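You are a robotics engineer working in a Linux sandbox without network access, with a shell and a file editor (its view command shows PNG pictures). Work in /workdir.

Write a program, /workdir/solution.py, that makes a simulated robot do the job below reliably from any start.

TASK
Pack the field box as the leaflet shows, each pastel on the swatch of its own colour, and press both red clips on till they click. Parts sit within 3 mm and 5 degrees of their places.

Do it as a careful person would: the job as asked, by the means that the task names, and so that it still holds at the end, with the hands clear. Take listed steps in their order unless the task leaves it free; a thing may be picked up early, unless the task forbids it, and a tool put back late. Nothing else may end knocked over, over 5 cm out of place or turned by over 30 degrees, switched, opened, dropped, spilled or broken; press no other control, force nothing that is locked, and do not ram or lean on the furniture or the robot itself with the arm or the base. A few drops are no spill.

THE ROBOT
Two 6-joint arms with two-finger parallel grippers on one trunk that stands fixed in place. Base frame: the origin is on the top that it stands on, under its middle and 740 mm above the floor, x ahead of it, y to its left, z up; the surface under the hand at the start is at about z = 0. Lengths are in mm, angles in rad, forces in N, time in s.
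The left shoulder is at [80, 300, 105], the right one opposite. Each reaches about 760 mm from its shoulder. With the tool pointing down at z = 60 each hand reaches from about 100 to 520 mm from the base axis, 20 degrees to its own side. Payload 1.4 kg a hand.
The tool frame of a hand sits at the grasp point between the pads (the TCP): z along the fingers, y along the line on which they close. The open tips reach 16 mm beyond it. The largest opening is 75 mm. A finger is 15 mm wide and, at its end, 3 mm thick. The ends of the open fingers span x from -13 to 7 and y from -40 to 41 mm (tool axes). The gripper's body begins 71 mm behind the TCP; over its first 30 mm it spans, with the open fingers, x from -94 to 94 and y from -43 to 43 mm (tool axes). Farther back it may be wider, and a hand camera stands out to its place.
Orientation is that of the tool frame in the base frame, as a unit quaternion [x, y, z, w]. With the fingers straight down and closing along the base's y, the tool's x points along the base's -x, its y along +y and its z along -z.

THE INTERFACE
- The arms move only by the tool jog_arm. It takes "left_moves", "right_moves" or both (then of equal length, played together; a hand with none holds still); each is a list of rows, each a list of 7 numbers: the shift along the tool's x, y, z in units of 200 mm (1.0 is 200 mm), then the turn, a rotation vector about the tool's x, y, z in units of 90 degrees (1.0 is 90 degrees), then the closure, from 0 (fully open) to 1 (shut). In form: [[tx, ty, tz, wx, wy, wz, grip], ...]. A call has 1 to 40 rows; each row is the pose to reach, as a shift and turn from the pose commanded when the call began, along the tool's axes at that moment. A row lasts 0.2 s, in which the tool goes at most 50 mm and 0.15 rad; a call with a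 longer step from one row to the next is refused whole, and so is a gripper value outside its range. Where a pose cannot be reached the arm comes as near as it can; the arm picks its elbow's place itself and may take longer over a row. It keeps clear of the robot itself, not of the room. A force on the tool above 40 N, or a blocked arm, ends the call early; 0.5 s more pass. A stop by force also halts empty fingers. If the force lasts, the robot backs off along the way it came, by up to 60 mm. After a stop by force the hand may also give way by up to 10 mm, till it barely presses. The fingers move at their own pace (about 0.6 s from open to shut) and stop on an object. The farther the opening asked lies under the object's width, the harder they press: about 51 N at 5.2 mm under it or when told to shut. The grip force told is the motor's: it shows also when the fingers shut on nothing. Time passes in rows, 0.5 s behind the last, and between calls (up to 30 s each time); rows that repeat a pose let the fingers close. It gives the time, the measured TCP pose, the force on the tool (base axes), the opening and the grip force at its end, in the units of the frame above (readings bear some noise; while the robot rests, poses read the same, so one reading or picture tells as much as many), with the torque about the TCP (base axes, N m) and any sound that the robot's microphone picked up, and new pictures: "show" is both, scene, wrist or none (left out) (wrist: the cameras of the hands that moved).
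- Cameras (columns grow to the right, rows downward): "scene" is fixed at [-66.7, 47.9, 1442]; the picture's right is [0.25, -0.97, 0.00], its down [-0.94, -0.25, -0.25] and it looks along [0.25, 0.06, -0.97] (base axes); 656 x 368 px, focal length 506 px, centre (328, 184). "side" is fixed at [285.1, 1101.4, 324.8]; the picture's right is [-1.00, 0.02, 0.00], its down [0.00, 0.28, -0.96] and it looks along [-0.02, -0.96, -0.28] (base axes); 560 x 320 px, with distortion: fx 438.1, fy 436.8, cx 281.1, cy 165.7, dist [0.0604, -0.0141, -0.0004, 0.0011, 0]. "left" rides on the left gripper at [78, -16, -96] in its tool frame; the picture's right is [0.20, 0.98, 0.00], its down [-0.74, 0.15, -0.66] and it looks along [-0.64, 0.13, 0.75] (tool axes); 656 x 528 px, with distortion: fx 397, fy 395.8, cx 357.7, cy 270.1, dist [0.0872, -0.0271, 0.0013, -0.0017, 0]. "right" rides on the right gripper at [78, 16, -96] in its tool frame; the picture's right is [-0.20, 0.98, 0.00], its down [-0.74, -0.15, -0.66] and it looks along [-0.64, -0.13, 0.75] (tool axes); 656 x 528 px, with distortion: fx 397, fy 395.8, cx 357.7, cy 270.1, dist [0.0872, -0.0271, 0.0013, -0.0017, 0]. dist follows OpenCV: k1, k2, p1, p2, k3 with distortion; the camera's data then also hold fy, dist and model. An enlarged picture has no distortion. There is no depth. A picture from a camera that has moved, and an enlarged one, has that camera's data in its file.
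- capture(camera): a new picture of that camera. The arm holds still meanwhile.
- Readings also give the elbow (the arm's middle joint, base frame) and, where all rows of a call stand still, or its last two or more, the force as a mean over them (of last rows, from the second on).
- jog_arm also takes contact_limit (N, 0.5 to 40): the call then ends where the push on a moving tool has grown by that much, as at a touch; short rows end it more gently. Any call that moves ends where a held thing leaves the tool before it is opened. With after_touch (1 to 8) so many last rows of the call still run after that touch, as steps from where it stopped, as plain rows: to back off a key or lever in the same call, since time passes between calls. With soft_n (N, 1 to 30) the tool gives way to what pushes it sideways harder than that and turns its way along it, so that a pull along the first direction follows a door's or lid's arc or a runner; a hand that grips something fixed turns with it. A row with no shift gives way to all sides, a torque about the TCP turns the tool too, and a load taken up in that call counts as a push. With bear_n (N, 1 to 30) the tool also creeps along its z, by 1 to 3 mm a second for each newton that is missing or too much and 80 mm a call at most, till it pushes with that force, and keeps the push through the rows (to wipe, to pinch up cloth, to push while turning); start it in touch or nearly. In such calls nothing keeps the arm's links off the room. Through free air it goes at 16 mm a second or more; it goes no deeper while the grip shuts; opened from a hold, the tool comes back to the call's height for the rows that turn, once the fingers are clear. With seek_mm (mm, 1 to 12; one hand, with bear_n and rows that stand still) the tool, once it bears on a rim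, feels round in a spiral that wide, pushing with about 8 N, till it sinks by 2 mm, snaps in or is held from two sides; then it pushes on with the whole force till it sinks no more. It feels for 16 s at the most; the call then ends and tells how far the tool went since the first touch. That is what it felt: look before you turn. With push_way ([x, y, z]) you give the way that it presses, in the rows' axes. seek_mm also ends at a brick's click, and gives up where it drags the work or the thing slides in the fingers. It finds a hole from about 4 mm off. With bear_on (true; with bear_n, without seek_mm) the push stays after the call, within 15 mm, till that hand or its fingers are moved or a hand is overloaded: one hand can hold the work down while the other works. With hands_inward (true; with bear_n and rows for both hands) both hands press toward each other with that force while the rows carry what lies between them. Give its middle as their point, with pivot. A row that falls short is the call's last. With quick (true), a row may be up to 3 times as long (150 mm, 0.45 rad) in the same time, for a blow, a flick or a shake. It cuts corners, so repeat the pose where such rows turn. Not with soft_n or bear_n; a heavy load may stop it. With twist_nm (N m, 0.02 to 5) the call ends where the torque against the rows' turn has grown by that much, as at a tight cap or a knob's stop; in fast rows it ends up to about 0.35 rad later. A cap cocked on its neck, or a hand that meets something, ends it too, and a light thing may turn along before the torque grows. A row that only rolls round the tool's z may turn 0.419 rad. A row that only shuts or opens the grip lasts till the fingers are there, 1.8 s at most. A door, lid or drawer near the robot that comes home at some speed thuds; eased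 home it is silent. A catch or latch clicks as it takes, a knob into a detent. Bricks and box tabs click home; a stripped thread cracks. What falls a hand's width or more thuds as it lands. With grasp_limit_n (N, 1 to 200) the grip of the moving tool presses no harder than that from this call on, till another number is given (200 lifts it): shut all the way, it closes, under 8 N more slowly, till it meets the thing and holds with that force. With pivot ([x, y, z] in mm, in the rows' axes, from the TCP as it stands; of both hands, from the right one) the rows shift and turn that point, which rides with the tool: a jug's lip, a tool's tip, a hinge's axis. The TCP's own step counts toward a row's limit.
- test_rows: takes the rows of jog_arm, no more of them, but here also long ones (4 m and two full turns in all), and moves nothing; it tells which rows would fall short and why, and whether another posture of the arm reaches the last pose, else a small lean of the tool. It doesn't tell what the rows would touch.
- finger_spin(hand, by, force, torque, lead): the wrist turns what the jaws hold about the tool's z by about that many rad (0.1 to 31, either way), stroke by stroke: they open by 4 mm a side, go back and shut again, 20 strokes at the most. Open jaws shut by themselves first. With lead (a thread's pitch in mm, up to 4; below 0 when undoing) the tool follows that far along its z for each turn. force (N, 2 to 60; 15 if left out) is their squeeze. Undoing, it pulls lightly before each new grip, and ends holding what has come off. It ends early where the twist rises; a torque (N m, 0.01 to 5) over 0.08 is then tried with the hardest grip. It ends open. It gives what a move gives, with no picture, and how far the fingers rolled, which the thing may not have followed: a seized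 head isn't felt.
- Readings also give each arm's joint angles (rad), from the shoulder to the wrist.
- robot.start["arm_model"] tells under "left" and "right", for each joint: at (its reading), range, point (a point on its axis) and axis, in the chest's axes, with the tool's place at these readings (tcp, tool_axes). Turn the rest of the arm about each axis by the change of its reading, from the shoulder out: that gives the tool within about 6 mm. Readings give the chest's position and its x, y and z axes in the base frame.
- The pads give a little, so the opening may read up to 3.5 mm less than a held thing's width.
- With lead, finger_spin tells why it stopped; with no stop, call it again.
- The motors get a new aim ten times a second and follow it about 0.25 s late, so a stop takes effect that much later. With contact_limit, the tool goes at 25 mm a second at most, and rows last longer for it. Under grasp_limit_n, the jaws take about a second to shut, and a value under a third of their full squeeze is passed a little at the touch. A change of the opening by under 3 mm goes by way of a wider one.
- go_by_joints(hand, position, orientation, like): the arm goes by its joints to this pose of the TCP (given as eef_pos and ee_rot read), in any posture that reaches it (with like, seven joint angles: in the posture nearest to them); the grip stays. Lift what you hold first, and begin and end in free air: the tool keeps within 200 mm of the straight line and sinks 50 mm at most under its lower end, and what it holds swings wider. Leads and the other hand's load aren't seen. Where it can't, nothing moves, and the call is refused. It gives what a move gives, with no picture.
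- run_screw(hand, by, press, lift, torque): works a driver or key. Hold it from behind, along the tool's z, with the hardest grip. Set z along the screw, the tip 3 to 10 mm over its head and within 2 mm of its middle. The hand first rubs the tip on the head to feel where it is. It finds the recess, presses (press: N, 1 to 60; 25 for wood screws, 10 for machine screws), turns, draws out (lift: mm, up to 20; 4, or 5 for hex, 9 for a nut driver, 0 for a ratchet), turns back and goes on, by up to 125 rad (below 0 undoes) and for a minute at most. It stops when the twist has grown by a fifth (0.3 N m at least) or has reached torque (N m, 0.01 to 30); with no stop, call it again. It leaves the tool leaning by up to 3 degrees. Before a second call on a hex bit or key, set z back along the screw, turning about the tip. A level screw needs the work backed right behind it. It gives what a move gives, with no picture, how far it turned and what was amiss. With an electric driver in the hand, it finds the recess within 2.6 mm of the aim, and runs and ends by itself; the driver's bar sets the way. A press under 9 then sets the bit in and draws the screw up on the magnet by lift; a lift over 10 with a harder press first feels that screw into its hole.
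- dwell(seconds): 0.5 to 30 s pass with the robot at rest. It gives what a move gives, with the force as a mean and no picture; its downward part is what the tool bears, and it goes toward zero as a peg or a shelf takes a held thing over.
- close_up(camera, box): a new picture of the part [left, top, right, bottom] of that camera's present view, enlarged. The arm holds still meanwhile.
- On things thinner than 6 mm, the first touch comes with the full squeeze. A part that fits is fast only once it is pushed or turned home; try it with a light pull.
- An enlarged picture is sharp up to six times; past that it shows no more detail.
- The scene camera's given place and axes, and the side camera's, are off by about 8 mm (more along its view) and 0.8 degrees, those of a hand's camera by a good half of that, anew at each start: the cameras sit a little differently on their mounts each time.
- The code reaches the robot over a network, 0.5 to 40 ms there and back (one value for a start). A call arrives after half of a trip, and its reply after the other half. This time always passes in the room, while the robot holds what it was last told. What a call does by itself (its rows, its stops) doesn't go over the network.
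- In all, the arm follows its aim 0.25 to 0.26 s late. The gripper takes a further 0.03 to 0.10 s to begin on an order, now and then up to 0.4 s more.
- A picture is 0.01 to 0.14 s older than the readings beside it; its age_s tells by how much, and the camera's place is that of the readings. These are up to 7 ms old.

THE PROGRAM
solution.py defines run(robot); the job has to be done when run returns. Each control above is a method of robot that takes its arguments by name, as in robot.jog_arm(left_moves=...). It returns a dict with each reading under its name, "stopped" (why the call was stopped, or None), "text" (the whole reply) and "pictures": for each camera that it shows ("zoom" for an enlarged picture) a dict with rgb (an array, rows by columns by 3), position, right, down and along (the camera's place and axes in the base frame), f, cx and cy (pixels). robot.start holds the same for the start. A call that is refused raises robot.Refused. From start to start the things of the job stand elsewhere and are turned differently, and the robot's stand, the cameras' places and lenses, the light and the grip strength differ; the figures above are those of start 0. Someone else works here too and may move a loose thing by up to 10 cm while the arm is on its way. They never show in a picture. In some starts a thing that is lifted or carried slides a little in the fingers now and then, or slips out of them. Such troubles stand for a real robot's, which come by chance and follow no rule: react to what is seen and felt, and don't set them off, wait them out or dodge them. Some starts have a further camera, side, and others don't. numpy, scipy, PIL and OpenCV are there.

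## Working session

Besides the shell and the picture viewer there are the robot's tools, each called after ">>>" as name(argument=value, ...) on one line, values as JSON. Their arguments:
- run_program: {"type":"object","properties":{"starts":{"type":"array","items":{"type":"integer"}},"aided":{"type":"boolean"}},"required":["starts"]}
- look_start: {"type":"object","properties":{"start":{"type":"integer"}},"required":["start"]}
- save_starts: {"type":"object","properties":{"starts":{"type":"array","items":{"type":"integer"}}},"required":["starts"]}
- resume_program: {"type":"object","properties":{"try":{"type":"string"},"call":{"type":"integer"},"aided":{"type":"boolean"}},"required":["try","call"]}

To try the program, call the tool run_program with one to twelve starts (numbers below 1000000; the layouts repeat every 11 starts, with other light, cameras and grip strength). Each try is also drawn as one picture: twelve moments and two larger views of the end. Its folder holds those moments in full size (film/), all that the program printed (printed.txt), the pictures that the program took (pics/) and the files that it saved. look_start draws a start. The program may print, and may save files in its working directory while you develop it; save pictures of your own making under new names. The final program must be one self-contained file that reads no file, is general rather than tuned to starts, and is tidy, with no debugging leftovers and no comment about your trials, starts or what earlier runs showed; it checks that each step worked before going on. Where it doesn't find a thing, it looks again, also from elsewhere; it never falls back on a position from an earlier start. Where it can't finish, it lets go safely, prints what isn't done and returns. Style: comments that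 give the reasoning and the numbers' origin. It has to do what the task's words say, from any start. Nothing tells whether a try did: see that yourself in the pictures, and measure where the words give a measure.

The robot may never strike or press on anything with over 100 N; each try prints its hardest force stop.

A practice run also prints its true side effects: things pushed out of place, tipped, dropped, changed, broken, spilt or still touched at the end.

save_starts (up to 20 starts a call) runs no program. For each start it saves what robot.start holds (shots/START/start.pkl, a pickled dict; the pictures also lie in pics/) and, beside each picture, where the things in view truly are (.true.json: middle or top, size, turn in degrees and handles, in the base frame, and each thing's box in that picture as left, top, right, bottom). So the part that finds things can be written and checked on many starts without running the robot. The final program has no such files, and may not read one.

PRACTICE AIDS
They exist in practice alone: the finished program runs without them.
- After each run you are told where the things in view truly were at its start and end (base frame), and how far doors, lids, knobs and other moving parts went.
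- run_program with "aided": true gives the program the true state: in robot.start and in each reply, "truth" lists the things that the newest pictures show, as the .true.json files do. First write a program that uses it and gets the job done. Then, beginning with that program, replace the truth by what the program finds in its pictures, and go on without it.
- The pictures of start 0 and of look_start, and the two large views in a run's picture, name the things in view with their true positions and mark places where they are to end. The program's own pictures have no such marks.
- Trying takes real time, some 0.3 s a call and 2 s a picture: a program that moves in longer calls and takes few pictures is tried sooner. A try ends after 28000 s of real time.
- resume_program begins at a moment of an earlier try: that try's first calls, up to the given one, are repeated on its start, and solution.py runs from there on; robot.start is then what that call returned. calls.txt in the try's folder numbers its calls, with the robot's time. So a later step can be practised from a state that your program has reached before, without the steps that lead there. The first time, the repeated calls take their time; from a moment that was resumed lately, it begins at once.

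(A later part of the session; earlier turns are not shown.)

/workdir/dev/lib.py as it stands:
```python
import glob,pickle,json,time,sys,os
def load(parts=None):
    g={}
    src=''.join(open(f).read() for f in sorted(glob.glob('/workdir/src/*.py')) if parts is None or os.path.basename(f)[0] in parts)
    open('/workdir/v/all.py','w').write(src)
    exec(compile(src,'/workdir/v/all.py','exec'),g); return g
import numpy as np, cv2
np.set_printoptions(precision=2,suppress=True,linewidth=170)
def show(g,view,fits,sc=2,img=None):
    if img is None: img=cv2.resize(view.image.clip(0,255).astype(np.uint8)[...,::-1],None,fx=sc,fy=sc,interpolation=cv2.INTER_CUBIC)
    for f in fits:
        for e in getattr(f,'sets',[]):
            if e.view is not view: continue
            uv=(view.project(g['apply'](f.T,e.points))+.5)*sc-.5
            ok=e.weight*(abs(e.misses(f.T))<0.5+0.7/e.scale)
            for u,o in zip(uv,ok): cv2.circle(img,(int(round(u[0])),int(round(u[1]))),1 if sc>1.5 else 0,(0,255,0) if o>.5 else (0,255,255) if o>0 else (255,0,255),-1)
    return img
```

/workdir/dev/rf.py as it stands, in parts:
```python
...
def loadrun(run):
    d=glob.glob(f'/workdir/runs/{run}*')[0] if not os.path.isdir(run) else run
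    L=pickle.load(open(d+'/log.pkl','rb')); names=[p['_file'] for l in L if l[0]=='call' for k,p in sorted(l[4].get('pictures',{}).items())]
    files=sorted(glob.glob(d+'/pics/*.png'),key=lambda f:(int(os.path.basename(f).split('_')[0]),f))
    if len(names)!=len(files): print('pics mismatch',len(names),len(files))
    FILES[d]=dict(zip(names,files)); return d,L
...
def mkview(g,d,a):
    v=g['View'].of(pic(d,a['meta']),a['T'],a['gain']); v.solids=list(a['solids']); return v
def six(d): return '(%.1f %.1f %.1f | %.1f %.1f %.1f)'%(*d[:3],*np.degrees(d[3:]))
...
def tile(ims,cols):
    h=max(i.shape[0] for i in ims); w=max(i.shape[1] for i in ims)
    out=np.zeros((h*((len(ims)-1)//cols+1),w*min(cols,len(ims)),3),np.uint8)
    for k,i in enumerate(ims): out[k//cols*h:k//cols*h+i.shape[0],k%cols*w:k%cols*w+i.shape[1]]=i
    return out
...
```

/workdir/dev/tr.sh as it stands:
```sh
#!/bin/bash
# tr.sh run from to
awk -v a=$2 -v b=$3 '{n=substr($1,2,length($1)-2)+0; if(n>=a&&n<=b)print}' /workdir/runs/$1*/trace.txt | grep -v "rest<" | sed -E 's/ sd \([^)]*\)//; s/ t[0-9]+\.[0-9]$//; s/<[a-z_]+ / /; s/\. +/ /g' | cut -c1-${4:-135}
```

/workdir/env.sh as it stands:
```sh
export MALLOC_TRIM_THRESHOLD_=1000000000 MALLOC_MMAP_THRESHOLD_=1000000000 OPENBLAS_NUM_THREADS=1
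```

```bash
cd /workdir/dev; ./tr.sh 030_start46 78 112 150 | grep -v "see_box sup"; ./tr.sh 030_start50 42 75 150 | grep -v "see_box sup"
```

```text
[78] survey box [231.3  97.3   7.5] 171.8 missing []
[78] PACK divider 1
[79] CHOOSE divider 1 left at [434 112 8.] side 0 pitch 0 cost 0.0 open 20 room 4.4
[81] l approach n43 at [431 136 86.] err (-0.4 -0.5 -1.7 | -0.0 0.3 -0.0) F [-0 1 1.] w21.0 t277
[81]   fit sight sup 0.89 n113 d (-2.0 1.8 1.9 | 0.4 1.0 0.4)
[82] l close_in n9 at [433 138 65.] err (0.2 -0.2 0.9 | -0.1 0.0 0.1) F [ 0 -0 0.] w21.0 t280
[82]   fit sight sup 0.71 n99 d (-0.6 -0.7 2.3 | 0.3 0.5 0.3)
[83] l close_in n12 at [432 138 45.] err (0.6 -0.0 0.9 | 0.0 -0.3 0.1) F [-1 1 0.] w21.0 t283
[85] l grip 30 at [432 139 45.] w4.8 f34
[86] l insert n19 at [281 115 101.] err (-0.1 -0.2 -1.2 | 0.1 0.3 -0.1) F [ 0 0 -1.] w4.8 t289
[86]   fit fit_within sup 0.73 n64 d (-0.1 -0.8 -0.5 | -0.2 -1.0 1.2)
[86]   fit fit_within sup 0.70 n65 d (-1.2 -0.8 1.8 | 0.6 -0.4 1.4)
[87] l lower n10 at [283 114 81.] err (-0.0 -0.7 2.9 | -0.3 -0.2 -0.1) F [ 0 -0 1.] w4.8 t292
[87]   fit fit_within sup 0.69 n66 d (-0.8 -0.5 -0.2 | 1.1 -0.6 1.0)
[87]   fit fit_within sup 0.75 n68 d (-1.2 -0.7 2.5 | 1.7 -0.8 1.0)
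[89] l lower n28 at [284 114 71.] err (0.4 0.5 30.9 | -0.7 -2.1 0.1) F [-2 -0 18.] w4.8 t299
[89] MISSED divider 1 1.6 30.1
[90] l lower n11 at [284 115 76.] err (-0.0 1.1 -1.6 | 0.1 -0.1 0.0) F [-1 1 0.] w4.8 t302
[90]   fit fit_within sup 0.60 n65 d (-1.3 -0.8 -0.3 | 0.0 -0.4 1.4)
[90]   fit fit_within sup 0.67 n64 d (2.3 -0.5 2.6 | -0.2 -6.0 1.5)
[92] l lower n28 at [283 111 71.] err (-0.1 -2.6 30.6 | -1.2 -2.2 0.3) F [-3 -1 18.] w4.8 t309
[92] MISSED divider 1 3.8 30.8
[93] l lower n11 at [283 114 77.] err (-0.2 -0.4 -0.5 | 0.3 0.1 -0.0) F [ 0 0 -0.] w4.8 t312
[93]   fit fit_within sup 0.60 n65 d (-1.5 -0.8 -0.3 | 0.0 -0.1 1.3)
[93]   fit fit_within sup 0.62 n66 d (1.7 -0.6 2.0 | 0.1 -4.7 1.5)
[95] l lower n28 at [282 113 70.] err (-0.5 -0.6 30.1 | -1.6 -1.8 0.1) F [-4 1 17.] w4.9 t319
[95] MISSED divider 1 1.7 30.9
[97] l set_down n29 at [272 -35 104.] err (0.8 -1.0 2.7 | -0.3 -0.3 -0.3) F [ 0 1 -0.] w4.8 t326
[97]   fit fit_within sup 0.46 n63 d (-0.5 -0.7 -0.8 | 0.4 -1.1 1.4)
[97]   fit fit_within sup 0.60 n62 d (2.9 -0.6 -2.2 | 0.0 -5.7 1.0)
[98] l set_down n8 at [273 -33 46.] err (1.9 0.3 10.4 | -0.9 -0.5 0.5) F [ 2 -1 4.] w4.8 t328
[100] l grip None at [271 -31 38.] w14.0 f0
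[101] l rise n3 at [271 -31 79.] err (-0.7 2.3 -6.3 | 0.6 0.6 0.3) F [ 1 -0 -1.] w14.0 t331
[102] CHOOSE divider 1 left at [295 -35 8.] side 0 pitch 0 cost 0.0 open 20 room 16.0
[103] l approach n9 at [269 -34 83.] err (-0.8 0.6 -2.2 | 0.1 0.3 0.3) F [-0 -0 0.] w20.0 t334
[103]   fit sight sup 0.77 n139 d (4.1 0.9 -0.5 | 1.0 0.3 -0.8)
[104] l close_in n10 at [275 -34 60.] err (0.6 0.7 -0.4 | 0.0 0.1 0.1) F [ 0 -1 1.] w20.0 t336
[104]   fit sight sup 0.69 n150 d (-0.0 0.5 3.7 | 1.2 -0.9 -0.1)
[105] l close_in n12 at [274 -35 43.] err (0.3 -0.7 0.8 | -0.1 -0.1 0.1) F [-0 0 0.] w20.0 t339
[107] l grip 30 at [274 -35 43.] w5.1 f31
[109] l insert n29 at [282 115 101.] err (0.5 -0.1 -1.2 | 0.0 0.2 -0.3) F [-0 0 -1.] w5.1 t349
[109]   fit fit_within sup 0.78 n64 d (-0.4 -0.2 -0.6 | 1.2 0.5 0.2)
[109]   fit fit_within sup 0.77 n65 d (-1.4 -0.2 1.2 | 1.7 1.7 0.5)
[110] l lower n10 at [282 115 78.] err (-1.3 0.4 0.7 | 0.0 -0.4 0.0) F [ 0 1 -1.] w5.1 t352
[110]   fit fit_within sup 0.79 n64 d (-0.2 -0.1 -0.6 | 1.1 0.3 0.3)
[110]   fit fit_within sup 0.76 n65 d (-1.1 -0.2 1.3 | 1.7 1.2 0.5)
[112] l lower n28 at [283 116 49.] err (0.1 1.0 8.4 | -0.3 -0.2 0.2) F [-1 -0 6.] w5.1 t359
[112] LOWER divider 1 0.9 7.4
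[43] l approach n37 at [444 322 87.] err (-0.9 -0.3 -0.1 | -0.0 -0.0 0.0) F [-0 -1 0.] w19.8 t156
[43]   fit sight sup 0.99 n115 d (-1.2 -0.2 0.9 | -0.9 -1.1 -0.9)
[44] l close_in n9 at [446 325 62.] err (0.3 0.5 -0.6 | 0.0 0.1 -0.1) F [-0 -0 -0.] w19.8 t158
[44]   fit sight sup 0.88 n125 d (-0.7 -0.3 0.3 | -1.0 -0.1 0.1)
[45] l close_in n12 at [446 326 41.] err (0.6 0.8 0.2 | -0.0 -0.1 0.4) F [4 1 1.] w19.8 t161
[47] l grip 30 at [446 325 41.] w5.2 f33
[49] l insert n27 at [283 252 102.] err (0.0 -0.7 -0.7 | 0.1 0.0 -0.0) F [ 0 -1 -0.] w5.1 t171
[49]   fit fit_within sup 0.81 n64 d (-1.3 -0.3 0.3 | 0.3 1.2 -0.3)
[49]   fit fit_within sup 0.78 n65 d (-4.9 -0.3 2.6 | 1.3 7.0 0.2)
[50] l lower n10 at [282 254 83.] err (-0.2 0.3 -0.1 | -0.1 0.1 -0.2) F [-0 1 -1.] w5.1 t175
[50]   fit fit_within sup 0.91 n63 d (-1.2 -0.3 0.3 | 0.3 1.2 -0.4)
[52] l lower n28 at [284 254 71.] err (1.4 -0.0 25.8 | -0.3 -2.2 -0.1) F [-3 0 22.] w5.1 t182
[52] MISSED divider 1 2.6 28.3
[53] l lower n11 at [282 254 83.] err (0.1 0.2 0.3 | 0.0 -0.1 -0.1) F [ 0 -1 0.] w5.1 t185
[53]   fit fit_within sup 0.73 n62 d (-1.3 -0.4 0.3 | 0.1 1.2 -0.6)
[53]   fit fit_within sup 0.74 n63 d (-4.7 -0.4 1.0 | 0.7 9.1 -0.2)
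[55] l lower n28 at [280 253 71.] err (-2.0 -0.5 26.0 | -0.4 -1.3 -0.2) F [-1 1 21.] w5.1 t192
[55] MISSED divider 1 1.6 26.9
[56] l lower n11 at [282 253 82.] err (-0.2 -0.5 0.0 | -0.2 -0.1 0.0) F [ 0 -1 0.] w5.1 t195
[56]   fit fit_within sup 0.73 n62 d (-1.6 -0.3 0.3 | 0.1 1.1 -0.6)
[56]   fit fit_within sup 0.76 n63 d (-4.9 -0.4 0.9 | 0.6 9.4 -0.2)
[58] l lower n28 at [279 253 74.] err (-3.4 -0.1 28.8 | -0.3 -1.3 -0.2) F [-0 -0 24.] w5.1 t202
[58] MISSED divider 1 2.8 29.5
[60] l set_down n23 at [190 260 101.] err (0.1 0.5 0.4 | 0.4 -0.1 0.1) F [-1 -0 1.] w5.1 t210
[60]   fit fit_within sup 0.85 n64 d (-1.4 -0.2 -0.4 | 0.2 0.5 -0.4)
[60]   fit fit_within sup 0.78 n66 d (-4.6 -0.3 2.9 | 1.4 5.2 0.1)
[61] l set_down n9 at [190 260 37.] err (-0.3 1.2 8.6 | -0.2 -0.0 0.1) F [ 0 1 10.] w5.1 t213
[63] l grip None at [191 260 31.] w14.2 f0
[64] l rise n4 at [190 260 85.] err (-0.5 0.7 -1.1 | -0.2 -0.0 0.0) F [ 0 -0 -0.] w14.2 t216
[65] CHOOSE divider 1 left at [190 235 0.] side 0 pitch 0 cost 0.0 open 20 room 10.8
[66] l approach n9 at [190 260 85.] err (-0.5 0.3 -0.3 | -0.1 0.1 -0.1) F [-0 1 1.] w20.1 t218
[66]   fit sight sup 0.91 n179 d (0.6 0.2 0.9 | -0.1 -0.1 0.3)
[67] l close_in n10 at [190 260 55.] err (0.0 0.3 0.6 | 0.0 0.0 0.1) F [ 0 -0 -0.] w20.1 t221
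[67]   fit sight sup 0.76 n182 d (-0.9 -0.1 2.8 | 0.8 1.0 0.2)
[68] l close_in n12 at [190 259 35.] err (0.4 -0.9 0.3 | -0.2 -0.1 -0.2) F [-0 -1 0.] w20.1 t224
[70] l grip 30 at [190 260 35.] w5.2 f33
[72] l insert n22 at [282 254 101.] err (0.1 0.6 -0.4 | 0.2 -0.1 0.1) F [-0 0 -0.] w5.2 t234
[72]   fit fit_within sup 0.99 n64 d (-0.1 -0.1 -0.3 | 0.2 -0.6 0.2)
[73] l lower n10 at [282 254 83.] err (-0.2 0.0 -0.4 | -0.1 0.1 -0.1) F [-0 0 -0.] w5.2 t239
[73]   fit fit_within sup 0.99 n64 d (-0.1 -0.1 0.0 | 0.2 -0.7 0.3)
[75] l lower n28 at [282 253 51.] err (0.2 -0.7 5.3 | -0.0 -0.5 -0.1) F [ 0 -0 4.] w5.2 t246
[75] LOWER divider 1 1.0 4.7
```

```bash
cd /workdir; cat src/b_kit*; cat dev/rr.py
```

```text
# ---------------------------------------------------------------- the kit
# Every part is a stack of blocks with its origin in the middle of its underside and x along
# its length. Sizes and colours (sRGB, on a face that looks up) were measured in close-ups.

WALNUT, FOAM, PAPER = (119, 91, 77), (87, 89, 95), (145, 133, 110)
BRASS, PLYWOOD, LIME = (180, 140, 55), (185, 164, 127), (209, 190, 156)
LINING, CLIP_RED, FINGER_GREY = (38, 38, 40), (156, 62, 59), (52, 52, 52)
BOARD, BOARD_TOP = (170, 150, 116), 8           # the board that most of the kit lies on
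PALETTE = {                                     # in the leaflet's order, bay after bay
    'pink': (212, 141, 173), 'red': (186, 50, 56), 'orange': (196, 114, 49),
    'yellow': (212, 186, 50), 'purple': (110, 65, 154), 'blue': (47, 83, 187),
    'teal': (41, 146, 151), 'green': (71, 138, 69), 'black': (41, 41, 44),
    'brown': (107, 70, 51), 'grey': (133, 134, 140), 'white': (218, 218, 215)}

BAY, ROW = 92, 33                               # pitch of the bays (x) and of the pockets (y)
FLOOR, SWATCH, FOAM_TOP, RIM = 8, 12.3, 19.8, 39.8      # heights in the box
POCKETS = grid([-BAY, 0, BAY], ROW * (np.arange(4) - 1.5))


def block(x, y, z, colour, radius=0.3):
    """Low corner, high corner, colour, edge radius. A lone number spans both sides of 0."""
    x, y = ((-v, v) if np.isscalar(v) else sorted(v) for v in (x, y))
    return (x[0], y[0], z[0], x[1], y[1], z[1], *colour, radius)


def box_blocks():
    """The empty box. Its lead-in chamfers (1.5 wide, 3 deep) are modelled as steps."""
    blocks = [block(144, 84, (0, FLOOR), WALNUT)]
    for s in (-1, 1):
        blocks += [block((s * 134.8, s * 144), 84, (FLOOR, RIM - 3), WALNUT),
                   block((s * 136.3, s * 144), 84, (FLOOR, RIM), WALNUT),
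                   block(136.3, (s * 79.3, s * 84), (FLOOR, RIM), WALNUT)]
        for x, u in grid([-BAY / 2, BAY / 2], [-1, 1]):
            blocks.append(block((x + u * 12.9, x + u * 16.8), (s * 84, s * 88), (20, RIM), BRASS))
    for x in (-BAY, 0, BAY):
        low, high = max(x - 42.6, -134.8), min(x + 42.6, 134.8)
        for s in (-1, 1):
            blocks += [block((low, high), (s * 75, s * 79.3), (FLOOR, RIM - 3), WALNUT),
                       block((low + 1.5, high - 1.5), (s * 76.5, s * 79.3), (FLOOR, RIM), WALNUT),
                       block((x + s * 29.2, low if s < 0 else high), 75, (FLOOR, FOAM_TOP), FOAM)]
        ribs = np.r_[-75, grid(POCKETS[:4, 1], [-9.5, 9.5]).sum(1), 75].reshape(-1, 2)
        blocks += [block((x - 29.2, x + 29.2), rib, (FLOOR, FOAM_TOP), FOAM) for rib in ribs]
        blocks.append(block((x - 30, x + 30), 70, (FLOOR, SWATCH - 0.1), FOAM))
    blocks += [block((x - 28, x + 28), (y - 8.7, y + 8.7), (FLOOR, SWATCH), PAPER, 0)
               for x, y in POCKETS]
    return np.array(blocks)


def swatch_colour(part):
    """A swatch is a scribble with about a fifth of the paper showing."""
    return 0.8 * part.mark[6:9] + 0.2 * np.array(PAPER)


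def pastel_blocks(colour):
    return np.array([block(28, 8.5, (0, 17), colour, 1.5)])


BOX = box_blocks()
DIVIDER = np.array([block(78, 3, (0, 30), LIME, 0.4)])
COVER = np.array([block(73.9, 41.9, (0, 9), LINING, 1.5), block(74, 42, (6, 10), PLYWOOD, 0.5),
                  block(22, 7, (10, 28), WALNUT, 1.5)])
CLIP = np.array([block(88.3, 12, (16, 20), CLIP_RED, 0.8), block(25, 6, (20, 34), CLIP_RED, 1.5)]
                + [block((s * 84.8, s * 88.3), 12, (0, 16), CLIP_RED) for s in (-1, 1)])
RACK = np.array([block(86, 16, (0, 11), BOARD)])        # the rails that a divider stands between
BOX_HULL = np.array([block(144, 84, (0, SWATCH), WALNUT)]       # coarse, for keeping clear
                    + [block((s * 134.8, s * 144), 84, (0, RIM), WALNUT) for s in (-1, 1)]
                    + [block(144, (s * 75, s * 86), (0, RIM), WALNUT) for s in (-1, 1)])


class Part:
    """A thing to be packed, what is known of it, and how it is handled.

    seat    its pose in the box when packed
    mark    the block whose top face it is searched by
    hold    the block that the fingers hold it by; `tip`: the fingertips' height on it
    along   how far from the middle it may be held, toward the end that the camera is on
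    entry   how far above its seat it first meets the box
    """

    def __init__(self, kind, name, blocks, seat, mark, hold, tip, along, entry, force):
        self.kind, self.name, self.blocks, self.seat = kind, name, blocks, seat
        self.mark, self.hold, self.tip, self.along = blocks[mark], blocks[hold], tip, along
        self.entry, self.force = entry, force
        # Held by the ends of its handle, a cover or clip lies across the hand's picture, which
        # then shows both of its ends and both walls. Held by the sides, only one end would show.
        self.side = 90 if kind in ('cover', 'clip') else 0
        self.T = None           # where it lies loose, if that is known
        self.last = None        # else where it was lost sight of
        self.absent = []        # where a hand has looked for it in vain
        self.origin = None      # where it lay when it was last taken up
        self.misses = 0         # how often it has failed to go in
        self.packed = False


KINDS = 'divider', 'pastel', 'cover', 'clip'     # the leaflet's four steps


def kit():
    """All parts in the leaflet's order."""
    def across(x, z):
        return pose((x, 0, z)) @ turn(z=90)
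    # A divider is held off its middle so that the camera sees one end. A pastel is held by its
    # upper half, which stands out of the foam, and gently, being chalk.
    return ([Part('divider', f'divider {k + 1}', DIVIDER, across(x, FLOOR), 0, 0, 15, (24, 32), RIM - FLOOR, 30)
             for k, x in enumerate((-BAY / 2, BAY / 2))]
            + [Part('pastel', f'{name} pastel', pastel_blocks(colour), pose((x, y, SWATCH)), 0, 0, 8,
                    (0, -9, 9, -17, 17), FOAM_TOP - SWATCH, 15)
               for (name, colour), (x, y) in zip(PALETTE.items(), POCKETS)]
            + [Part('cover', f'cover {k + 1}', COVER, across(x, RIM - 10), 2, 2, 13.5, (0,), 10, 30)
               for k, x in enumerate((-BAY, 0, BAY))]
            + [Part('clip', f'clip {k + 1}', CLIP, across(x, RIM - 16), 0, 1, 22.5, (0,), 16, 45)
               for k, x in enumerate((-BAY / 2, BAY / 2))])


def moved(blocks, T):
    """Blocks after a shift and quarter turns."""
    a, b = apply(T, blocks[:, :3]), apply(T, blocks[:, 3:6])
    return np.c_[np.minimum(a, b), np.maximum(a, b), blocks[:, 6:]]


def corners(blocks):
    return np.array([list(itertools.product(*zip(b[:3], b[3:6]))) for b in blocks])


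def block_gap(points, T, blocks):
    """Distance from the points to the nearest of these blocks; negative inside."""
    p = apply(inv(T), points)[:, None]
    d = np.maximum(blocks[:, :3] - p, p - blocks[:, 3:6])
    return (np.linalg.norm(d.clip(0), axis=2) + d.max(2).clip(max=0)).min()


# The outline of a finger as its camera sees it, from the root over the tip and back along the
# fin: tool x, distance outward from the pad, tool z.
FINGER = np.array([
    (7, 25, -53), (7, 7.9, -13.3), (7, 2.6, 14), (3.1, 2.4, 15.8), (-0.3, 0, 16), (-3.3, 0, 15.3),
    (-6.6, 0, 13.5), (-11.2, 0, 7.1), (-16.1, 0, 2.6), (-20.7, 0.35, -3.3), (-25.6, 0.55, -9),
    (-32, 1.2, -13.6), (-36, 1.3, -20), (-40.7, 1.65, -26), (-46.4, 2, -31.8)])


def finger(points, side, opening):
    return (np.asarray(points, float) + [0, opening / 2, 0]) * [1, side, 1]


def hand_points(opening):
    """Points on the hand's underside, closer together toward the fingertips."""
    slices = [(15.5, -3, 4, 2.6), (13, -7, 7, 3), (7, -11, 7, 4.2), (2.5, -16, 7, 5), (-3, -21, 7, 6),
              (-9, -26, 7, 7), (-14, -32, 7, 8.2), (-20, -36, 7, 11), (-26, -41, 7, 13.5),
              (-32, -47, 7, 16), (-39, -66, 7, 19), (-46, -85, 7, 22), (-55, -90, 7, 25)]
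    side = np.vstack([grid(np.linspace(a, b, int((b - a) / 7) + 2), [0, thick], [z]) for z, a, b, thick in slices])
    body = grid(np.linspace(-96, 20, 9), np.linspace(-45, 45, 7), [-68, -105])
    camera = grid([62, 78, 94], [-30, -15, 0, 15, 30], [-80, -112])
    return np.vstack([finger(side, -1, opening), finger(side, 1, opening), body, camera])


def hand_solids(opening):
    """Convex pieces, as their corners in the tool frame, that block the hand camera's view."""
    tip = np.r_[FINGER[1:10], [(7, 0, 16), (7, 0, -13.3), (-25, 6, -13.3)]]
    root = np.r_[FINGER[:2], FINGER[9:], [(7, 0, -13.3), (7, 0, -60), (7, 25, -60), (-85, 2, -46),
                                          (-85, 25, -55), (-25, 6, -13.3), (-85, 0, -60)]]
    body = grid([-140, -12], [-70, 70], [-58, -150])
    return [finger(p, s, opening) for p in (tip, root) for s in (-1, 1)] + [body]


"""overlays across runs with logged results: rr.py run:n,n run:n ... [scale] ; crop to the top 430 rows"""
from rf import *
g=load('abcde'); sc=1.; ims=[]; args=sys.argv[1:]
if ':' not in args[-1]: sc=float(args.pop())
for a in args:
    r,ns=a.split(':'); d,L=loadrun(r)
    for n in map(int,ns.split(',')):
        img=None
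        for l in L:
            if l[0]=='fit' and l[1]==n:
                v,f=refit(g,d,l[3]); img=show(g,v,[f],sc,img)
        if img is None: img=cv2.resize(cv2.imread([f for k,f in FILES[d].items() if k.startswith(f'{n:03d}_')][0]),None,fx=sc,fy=sc)
        img=img[:int(400*sc),int(80*sc):int(570*sc)].copy(); cv2.putText(img,r[-2:]+':'+str(n),(5,20),0,.7,(255,255,255),2); ims.append(img)
cv2.imwrite('/workdir/v/r.png',tile(ims,max(1,int(2000/ims[0].shape[1]))))
```

```bash
cd /workdir/dev; . ../env.sh; python3 rr.py 030_start50:50,53,73 030_start46:87,90,110 1.3
```

```text
(no output)
```

View /workdir/v/r.png

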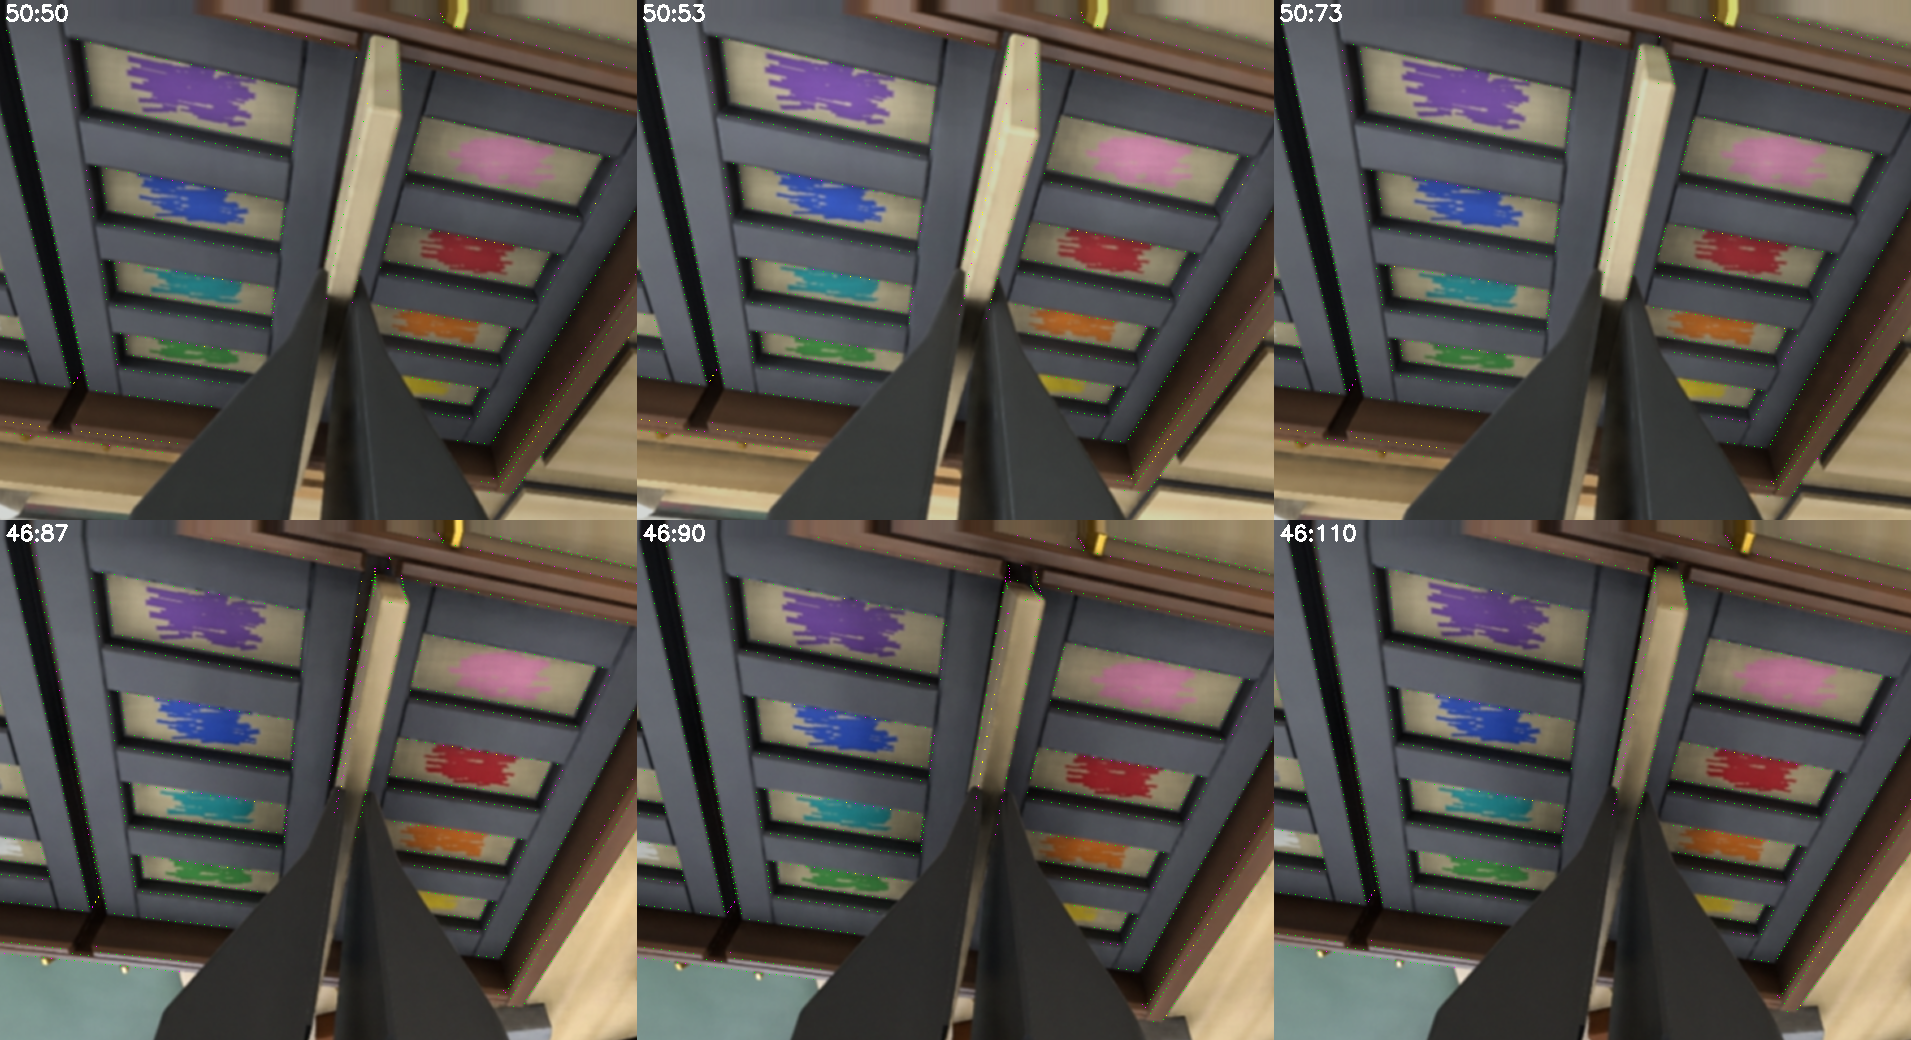

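```bash
cd /workdir; cat src/c_fit*; sed -n 1,86p src/a_geom* | grep -n "def \|^class"
```

```text
# ---------------------------------------------------------------- fitting models to pictures

class View:
    """A picture without lens distortion, and the pose T of its camera."""

    def __init__(self, image, focal, centre, T, valid, gain=1.0):
        self.focal, self.centre = np.array(focal, float), np.array(centre, float)
        self.T, self.raw, self.valid, self.gain = T, image, valid, gain
        self.image = cv2.GaussianBlur(image / np.float32(gain), (0, 0), 0.7)    # against grain
        self.solids = []        # whatever hides the scene, as half-spaces in the camera's frame

    @classmethod
    def of(cls, picture, T=None, gain=1.0):
        image = picture['rgb']
        valid = np.ones(image.shape[:2], np.uint8)
        focal = picture['f'], picture.get('fy', picture['f'])
        centre = picture['cx'] - 0.5, picture['cy'] - 0.5       # OpenCV counts pixel middles
        if 'dist' in picture:
            K = np.array([[focal[0], 0, centre[0]], [0, focal[1], centre[1]], [0, 0, 1]])
            maps = cv2.initUndistortRectifyMap(K, np.array(picture['dist'], float), None, K,
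                                               valid.shape[::-1], cv2.CV_32FC1)
            image = cv2.remap(image, *maps, cv2.INTER_CUBIC, borderMode=cv2.BORDER_REPLICATE)
            valid = cv2.remap(valid, *maps, cv2.INTER_NEAREST)
        return cls(image, focal, centre, camera_pose(picture) if T is None else T, valid, gain)

    def project(self, points):
        p = apply(inv(self.T), points)
        return p[..., :2] / np.maximum(p[..., 2:], 1) * self.focal + self.centre

    def rays(self, pixels):
        xy = (np.asarray(pixels, float) - self.centre) / self.focal
        return np.concatenate([xy, np.ones_like(xy[..., :1])], -1) @ self.T[:3, :3].T

    def on_level(self, pixels, z):
        d = self.rays(pixels)
        return self.T[:3, 3] + d * (z - self.T[2, 3]) / np.minimum(d[..., 2:], -1e-3)

    def colours(self, pixels):
        return sample(self.image, pixels)

    def hide(self, T, solids):
        """From now on skip what lies behind these convex pieces, given in the frame T."""
        self.solids += [ConvexHull(apply(inv(self.T) @ T, s)).equations for s in solids]

    def sees(self, points, margin=1.0):
        seen = sample(self.valid, self.project(points), cv2.INTER_NEAREST) > 0
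        p = apply(inv(self.T), points)
        for planes in self.solids:
            rate = p @ planes[:, :3].T
            t = (margin - planes[:, 3]) / np.where(abs(rate) < 1e-9, 1e-9, rate)
            enter = np.where(rate < 0, t, 0).max(1)
            seen &= enter > np.where(rate >= 0, t, 1).min(1).clip(max=1)
        return seen & (p[:, 2] > 20)


def camera_pose(picture):
    U, _, V = np.linalg.svd(np.c_[picture['right'], picture['down'], picture['along']])
    return pose(picture['position'], U @ V)


def sample(image, pixels, mode=cv2.INTER_LINEAR):
    """The image's values at any array of pixels; 0 outside of it."""
    pixels = np.asarray(pixels, np.float32)
    shape = pixels.shape[:-1] + image.shape[2:]
    if not pixels.size:
        return np.zeros(shape, image.dtype)
    rows = pixels.reshape(-1, pixels.shape[-2] if pixels.ndim > 2 else 1, 2)
    return cv2.remap(image, rows, None, mode).reshape(shape)


def cast(blocks, eye, points):
    """For the rays from the eye through the points: the block hit first (-1: none), and
    the colour seen there, with upright faces at 0.6 of a top face's brightness."""
    d = points - eye
    slope = (1 / np.where(abs(d) < 1e-9, 1e-9, d)).T
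    depth, which, top = np.full(len(d), np.inf), np.full(len(d), -1), np.zeros(len(d), bool)
    for k, b in enumerate(blocks):
        low, high = (b[:3] - eye)[:, None] * slope, (b[3:6] - eye)[:, None] * slope
        near = np.minimum(low, high)
        enter = near.max(0)
        hit = (enter <= np.maximum(low, high).min(0)) & (enter > 0) & (enter < depth)
        depth[hit], which[hit], top[hit] = enter[hit], k, near[2, hit] == enter[hit]
    return which, blocks[which, 6:9] * np.where(top, 1, 0.6)[:, None]


def likeness(seen, colour):
    """1 where a colour seen could be this one, shaded or with some glare; toward 0 where not."""
    colour = np.asarray(colour, np.float32)
    hue, tint = (c - c.mean(-1, keepdims=True) for c in (seen, colour))
    level = (seen.mean(-1) + 10) / (colour.mean(-1) + 10)
    shade = level.clip(0.4, 1.4)
    size = np.linalg.norm(tint, axis=-1)
    share = ((hue * tint).sum(-1) / (size ** 2 + 1)).clip(0.55 * shade.clip(max=1), 1.3 * shade)
    off = np.linalg.norm(hue - share[..., None] * tint, axis=-1)
    allowed = 4 + shade * (0.09 * colour.mean(-1) + 0.14 * size)
    return 1 / (1 + (off / allowed) ** 4 + (np.log(level / shade) / 0.35) ** 2)


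class Edges:
    """Points on the edges of a model that a view should show, with the colours on both sides."""

    def __init__(self, view, T, points, along, outward, inner, outer):
        keep = view.sees(apply(T, points + outward)) & view.sees(apply(T, points - outward))
        self.view = view
        self.points, self.along, self.outward = points[keep], along[keep], outward[keep]
        self.inner, self.outer = inner[keep], outer[keep]       # outer is nan where not known

    @classmethod
    def of_blocks(cls, view, T, blocks, others=None):
        """The blocks' edges every 3 mm; `others` hide and back them but are not fitted."""
        eye = apply(inv(T), view.T[:3, 3])
        rows = []
        for k, b in enumerate(blocks):
            for axis in range(3):
                half = (b[3 + axis] - b[axis]) / 2 - b[9] - 1
                count = int(half / 1.5)
                steps = ((np.arange(count) + 0.5) / max(count, 1) * 2 - 1) * half
                rows.append(grid([k], [axis], [-1, 1], [-1, 1], steps))
        k, axis, s1, s2, step = np.vstack(rows).T
        k, axis = k.astype(int), axis.astype(int)
        b, along = blocks[k], np.eye(3)[axis]
        n1, n2 = np.eye(3)[(axis + 1) % 3] * s1[:, None], np.eye(3)[(axis + 2) % 3] * s2[:, None]
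        radius = b[:, 9:]
        core = (b[:, :3] + b[:, 3:6]) / 2 + along * step[:, None]
        core += ((b[:, 3:6] - b[:, :3]) / 2 - radius) * (n1 + n2)
        front1, front2 = (((eye - core) * n).sum(1, keepdims=True) > radius for n in (n1, n2))
        outward = unit(np.cross(along, eye - core))
        outward *= np.sign((outward * np.where(front1, n2, n1)).sum(1, keepdims=True))
        # A rounded edge shows at its middle between two faces in view, else at its outline.
        points = core + radius * np.where(front1 & front2, (n1 + n2) / np.sqrt(2), outward)
        keep = (front1 | front2)[:, 0]
        keep[keep] = view.sees(apply(T, points[keep]))
        k, points, along, outward, radius = (a[keep] for a in (k, points, along, outward, radius))

        scene = blocks if others is None else np.vstack([blocks, others])
        pixel = np.linalg.norm(points - eye, axis=1, keepdims=True) / view.focal[0]
        keep = cast(scene, eye, points - outward * 0.05)[0] == k
        points, along, outward, radius, pixel = (a[keep] for a in (points, along, outward, radius, pixel))
        inner = cast(scene, eye, points - outward * 1.6 * pixel)[1]
        behind, outer = cast(scene, eye, points + outward * (1.6 * pixel + 0.42 * radius))
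        keep = (behind < 0) | (np.linalg.norm(outer - inner, axis=1) > 20)
        outer[behind < 0] = np.nan
        return cls(view, T, *(a[keep] for a in (points, along, outward, inner, outer)))

    def scan(self, T, reach):
        """Rate the places up to `reach` mm to both sides of each point as its edge (0 to 1)."""
        view, R = self.view, T[:3, :3]
        points = apply(T, self.points)
        self.at = view.project(points)
        tangent = unit(view.project(points + 0.1 * self.along @ R.T) - self.at)
        self.normal = tangent[:, ::-1] * [-1, 1]
        rate = ((view.project(points + 0.1 * self.outward @ R.T) - self.at) * self.normal).sum(1)
        self.normal *= np.sign(rate)[:, None]
        self.scale = abs(rate) * 10                                     # pixels per mm
        n = int(2 * reach * np.median(self.scale)) + 2
        self.offsets = np.arange(-n, n + 1) / 2                         # half-pixel steps
        line = self.at[:, None] + np.arange(-n - 5, n + 6)[:, None] / 2 * self.normal[:, None]
        seen = sum(view.colours(line + a * tangent[:, None]) for a in (-1.5, 0, 1.5)) / 3
        step = seen[:, 7:-3] - seen[:, 3:-7]
        known = ~np.isnan(self.outer[:, 0])
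        self.strength = np.empty(step.shape[:2], np.float32)
        # Between two known colours the step must go the right way; against an unknown
        # background, the inner side must have the part's colour and the outer rather not.
        change = (self.outer - self.inner)[known]
        full = np.linalg.norm(change, axis=1, keepdims=True).clip(40, 110) * 0.3
        self.strength[known] = (step[known] * unit(change)[:, None]).sum(2).clip(0) / full
        like = likeness(seen[~known], self.inner[~known, None])
        self.strength[~known] = (np.linalg.norm(step[~known], axis=2) / 18
                                 * like[:, :-10] * (1 - 0.5 * like[:, 10:]))
        inside = sample(view.valid, line, cv2.INTER_NEAREST)
        self.strength *= inside[:, :-10] * inside[:, 10:]

    def match(self, T, reach):
        """The plane through the camera and the best edge near each point, and a weight."""
        self.scan(T, reach)
        s, index = self.strength, np.arange(len(self.at))
        peak = (s[:, 1:-1] >= s[:, :-2]) & (s[:, 1:-1] > s[:, 2:])
        near = np.exp(-(self.offsets[1:-1] / (reach * self.scale[:, None] + 1)) ** 2)
        merit = peak * s[:, 1:-1].clip(max=1.5) * near
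        k = merit.argmax(1) + 1
        before, best, after = s[index, k - 1], s[index, k], s[index, k + 1]
        offset = self.offsets[k] + ((before - after) / (before - 2 * best + after - 1e-9) / 4).clip(-1, 1)
        rays = self.view.rays(self.at + offset[:, None] * self.normal)
        self.planes = unit(np.cross(rays, self.along @ T[:3, :3].T))
        self.weight = (merit.max(1) > 0) * ((best - 0.2) / 0.6).clip(0, 1)

    def misses(self, T):
        return ((apply(T, self.points) - self.view.T[:3, 3]) * self.planes).sum(1)


class Fit:
    """The pose T of a model that best explains the edges in some views, near a guess.

    `edges` gives the model's Edges for a view and a pose. `doubt` holds the standard deviations
    of the guess in the model's own axes. `support` is the share of the edges that were found
    where they should be; `sure` is the inverse covariance that the views alone give.
    """

    def __init__(self, views, edges, guess, doubt, start=None, reach=4.0, normal=2):
        self.T = guess if start is None else start
        self.support, self.count, self.sure = 0.0, 0, np.zeros((6, 6))
        for stage, width in enumerate([reach * 0.7 ** k for k in range(9) if reach * 0.7 ** k > 1] + [0.8]):
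            if stage % 3 == 0:
                self.sets = [e for e in (edges(v, self.T) for v in views) if len(e.points) > 3]
                if not self.sets:
                    return
                if stage == 0 and start is None:
                    self.T = self.search(doubt, normal)
            for e in self.sets:
                e.match(self.T, width)
            for _ in range(3):
                self.improve(guess, doubt, width / 2)
        found = np.concatenate([e.weight * (abs(e.misses(self.T)) < 0.5 + 0.7 / e.scale) for e in self.sets])
        self.support, self.count = found.mean(), len(found)

    def search(self, doubt, normal):
        """Try all shifts and turns within 2.5 deviations in the plane across one of the model's
        axes: the ground's plane for a part that lies, the pads' plane for one that is held."""
        e = self.sets[0]
        lever = np.r_[1, 1, 1, np.linalg.norm(np.cross(e.points[:, None], np.eye(3)), axis=2).max(0)]
        ways = [(normal + 1) % 3, (normal + 2) % 3, normal + 3]
        span = 2.5 * (doubt * lever)[ways]
        pitch = max(1.0, span.max() / 9)
        tries = grid(*(np.arange(-(s // pitch), s // pitch + 1) * pitch for s in span)) / lever[ways]
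        e.scan(self.T, np.hypot(*span[:2]) + span[2] / 2)
        pick = slice(None, None, len(e.points) // 300 + 1)
        width = int(pitch * np.median(e.scale)) * 2 + 1
        merit = cv2.blur(cv2.dilate(e.strength[pick].clip(max=1), np.ones((1, width))), (width, 1))
        rates = np.c_[e.outward, np.cross(e.points, e.outward)][:, ways] * e.scale[:, None] * 2
        columns = (tries @ rates[pick].T + len(e.offsets) / 2).astype(int).clip(0, len(e.offsets) - 1)
        score = merit[np.arange(len(merit)), columns].mean(1)
        step = np.zeros(6)
        step[ways] = tries[(score - 0.004 * ((tries / doubt[ways]) ** 2).sum(1)).argmax()]
        return self.T @ nudge(step)

    def improve(self, guess, doubt, tolerance):
        """One robust Gauss-Newton step. A point counts as good to 0.7 mm, although it is found
        far more finely, because neighbours share the model's errors."""
        self.sure, pull = np.zeros((6, 6)), np.zeros(6)
        for e in self.sets:
            miss, normals = e.misses(self.T), e.planes @ self.T[:3, :3]
            J = np.c_[normals, np.cross(e.points, normals)]
            weight = e.weight / (1 + (miss / tolerance) ** 2) / 0.7 ** 2
            self.sure += J.T @ (J * weight[:, None])
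            pull -= J.T @ (weight * miss)
        pull += gap(self.T, guess) / doubt ** 2
        self.T = self.T @ nudge(np.linalg.solve(self.sure + np.diag(doubt ** -2.0), pull))


def fit_blocks(views, blocks, guess, doubt, others=None, **options):
    return Fit(views, lambda v, T: Edges.of_blocks(v, T, blocks, others), guess, doubt, **options)


18:class Setback(Exception):
24:def rot(vector):
28:def rotvec(R):
32:def pose(place=(0, 0, 0), R=np.eye(3)):
38:def turn(x=0, y=0, z=0):
43:def inv(T):
47:def apply(T, points):
51:def nudge(step):
56:def gap(A, B):
62:def spread(x, y, z, roll, pitch, yaw):
67:def unit(v):
71:def grid(*axes):
75:def heading(T):
79:def levelled(T, like):
```

```bash
cd /workdir/dev; . ../env.sh; cat > t71.py <<'E'
from rf import *
g=load('abcde'); import sys
spread,pose,turn,inv,gap,fit_blocks=[g[k] for k in 'spread pose turn inv gap fit_blocks'.split()]
ims=[]
for arg in sys.argv[1:]:
    r,ns=arg.split(':'); d,L=loadrun(r)
    for n in map(int,ns.split(',')):
        a=[l for l in L if l[0]=='fit' and l[1]==n and 'fit_within' in l[2]][0][3]
        v=mkview(g,d,a); guess=a['guess']; res=[]
        for p in range(-20,21,4):
            best=None
            for x in (-6,0,6):
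              for z in (-6,0,6):
                s=guess@pose((24+x,0,23+z))@turn(y=p)@pose((-24,0,-23))
                f=fit_blocks([v],a['blocks'],s,spread(2,.5,2,1,1.5,1),start=s,reach=3)
                if best is None or f.support>best.support: best=f
            res.append(best)
        print(r,n)
        for f in res: print('   %.2f n%d'%(f.support,f.count),six(gap(guess@pose((24,0,23)),f.T@pose((24,0,23)))))
        f=max(res,key=lambda f:f.support); img=show(g,v,[f],2.5); ims.append(img[:700,600:1050].copy())
cv2.imwrite('/workdir/v/r.png',tile(ims,4))
E
python3 t71.py 030_start50:50,73 030_start46:87,110
```

```text
030_start50 50
   0.74 n61 (-5.3 -1.7 0.1 | 2.7 -19.9 -1.1)
   0.75 n60 (-5.7 -1.8 6.1 | 2.6 -16.0 -0.8)
   0.76 n62 (-3.6 -1.5 -5.6 | 2.7 -11.7 -1.0)
   0.78 n63 (-2.0 -0.6 5.8 | 0.0 -7.6 -0.7)
   0.87 n62 (-1.2 -0.7 5.8 | 0.3 -3.4 -0.5)
   0.93 n63 (-0.1 -0.3 -5.2 | -0.1 1.1 -0.5)
   0.94 n64 (-1.4 -0.3 -5.8 | 0.3 5.7 -0.1)
   0.94 n65 (-2.4 -0.2 -6.7 | 0.6 9.3 0.2)
   0.92 n63 (-1.9 -0.4 -6.8 | 0.9 10.9 0.2)
   0.83 n70 (-6.5 -0.6 -6.1 | 2.1 15.8 0.6)
   0.62 n62 (-4.9 -0.1 0.2 | 0.7 20.6 1.2)
030_start50 73
   0.74 n54 (1.9 -1.2 6.3 | 2.4 -19.7 -0.3)
   0.76 n59 (-5.6 -0.1 6.7 | -0.2 -15.6 -0.5)
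   0.95 n56 (1.8 -0.1 7.6 | -0.2 -12.2 -0.3)
   0.96 n62 (-0.3 0.0 1.0 | -0.2 -6.8 -0.1)
   0.99 n60 (0.8 0.2 -4.8 | -0.3 -2.5 -0.0)
   0.99 n62 (0.4 0.2 -4.8 | -0.1 -0.0 0.2)
   0.98 n61 (0.4 0.1 -5.5 | 0.2 3.7 0.4)
   0.92 n62 (0.2 0.1 -6.3 | 0.6 7.5 0.6)
   0.87 n65 (-0.8 -0.3 -5.6 | 1.8 11.8 0.8)
   0.82 n66 (-1.9 -0.4 -6.1 | 2.3 15.2 0.9)
   0.57 n60 (-4.8 0.1 -6.0 | 0.8 20.5 1.2)
030_start46 87
   0.84 n57 (-2.1 -0.1 5.4 | -1.0 -19.4 -0.5)
   0.86 n58 (0.2 0.3 -5.6 | -1.4 -14.6 -0.6)
   0.91 n58 (-0.5 -0.2 -0.5 | -0.8 -11.8 -0.3)
   0.90 n58 (1.4 -0.0 -6.1 | -0.7 -7.0 -0.0)
   0.90 n60 (0.2 -0.4 -0.8 | 0.0 -4.5 0.5)
   0.86 n60 (1.6 -0.3 -6.9 | -0.2 -1.5 0.3)
   0.79 n62 (-0.2 -0.4 -7.0 | 0.6 3.3 0.8)
   0.66 n58 (0.1 -0.5 -6.9 | 1.2 7.4 1.1)
   0.63 n56 (-0.2 0.8 0.4 | -1.3 12.2 1.9)
   0.62 n55 (-0.6 0.7 -5.6 | -1.4 16.1 1.9)
   0.57 n49 (4.3 0.5 -6.0 | -0.8 19.3 2.0)
030_start46 110
   0.76 n51 (3.4 -1.0 6.5 | 1.2 -19.6 0.0)
   0.74 n59 (-5.7 -0.2 6.2 | -0.2 -15.6 -0.7)
   0.81 n55 (2.8 -0.3 5.8 | -0.0 -12.8 -0.6)
   0.78 n66 (-6.7 0.2 -5.1 | -0.3 -8.0 -0.5)
   0.83 n63 (0.3 -0.3 -0.4 | 0.6 -3.5 -0.0)
   0.86 n61 (0.8 0.0 -6.1 | 0.5 0.3 0.2)
   0.84 n61 (1.0 -0.1 -6.4 | 0.7 2.2 0.3)
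   0.85 n67 (-0.9 -0.9 -0.2 | 2.7 7.6 0.9)
   0.86 n65 (-0.7 -0.6 -6.0 | 2.6 11.6 1.0)
   0.55 n51 (3.8 0.4 0.2 | -0.8 15.6 1.4)
   0.59 n54 (0.3 0.5 -0.2 | -0.3 20.0 1.9)
```

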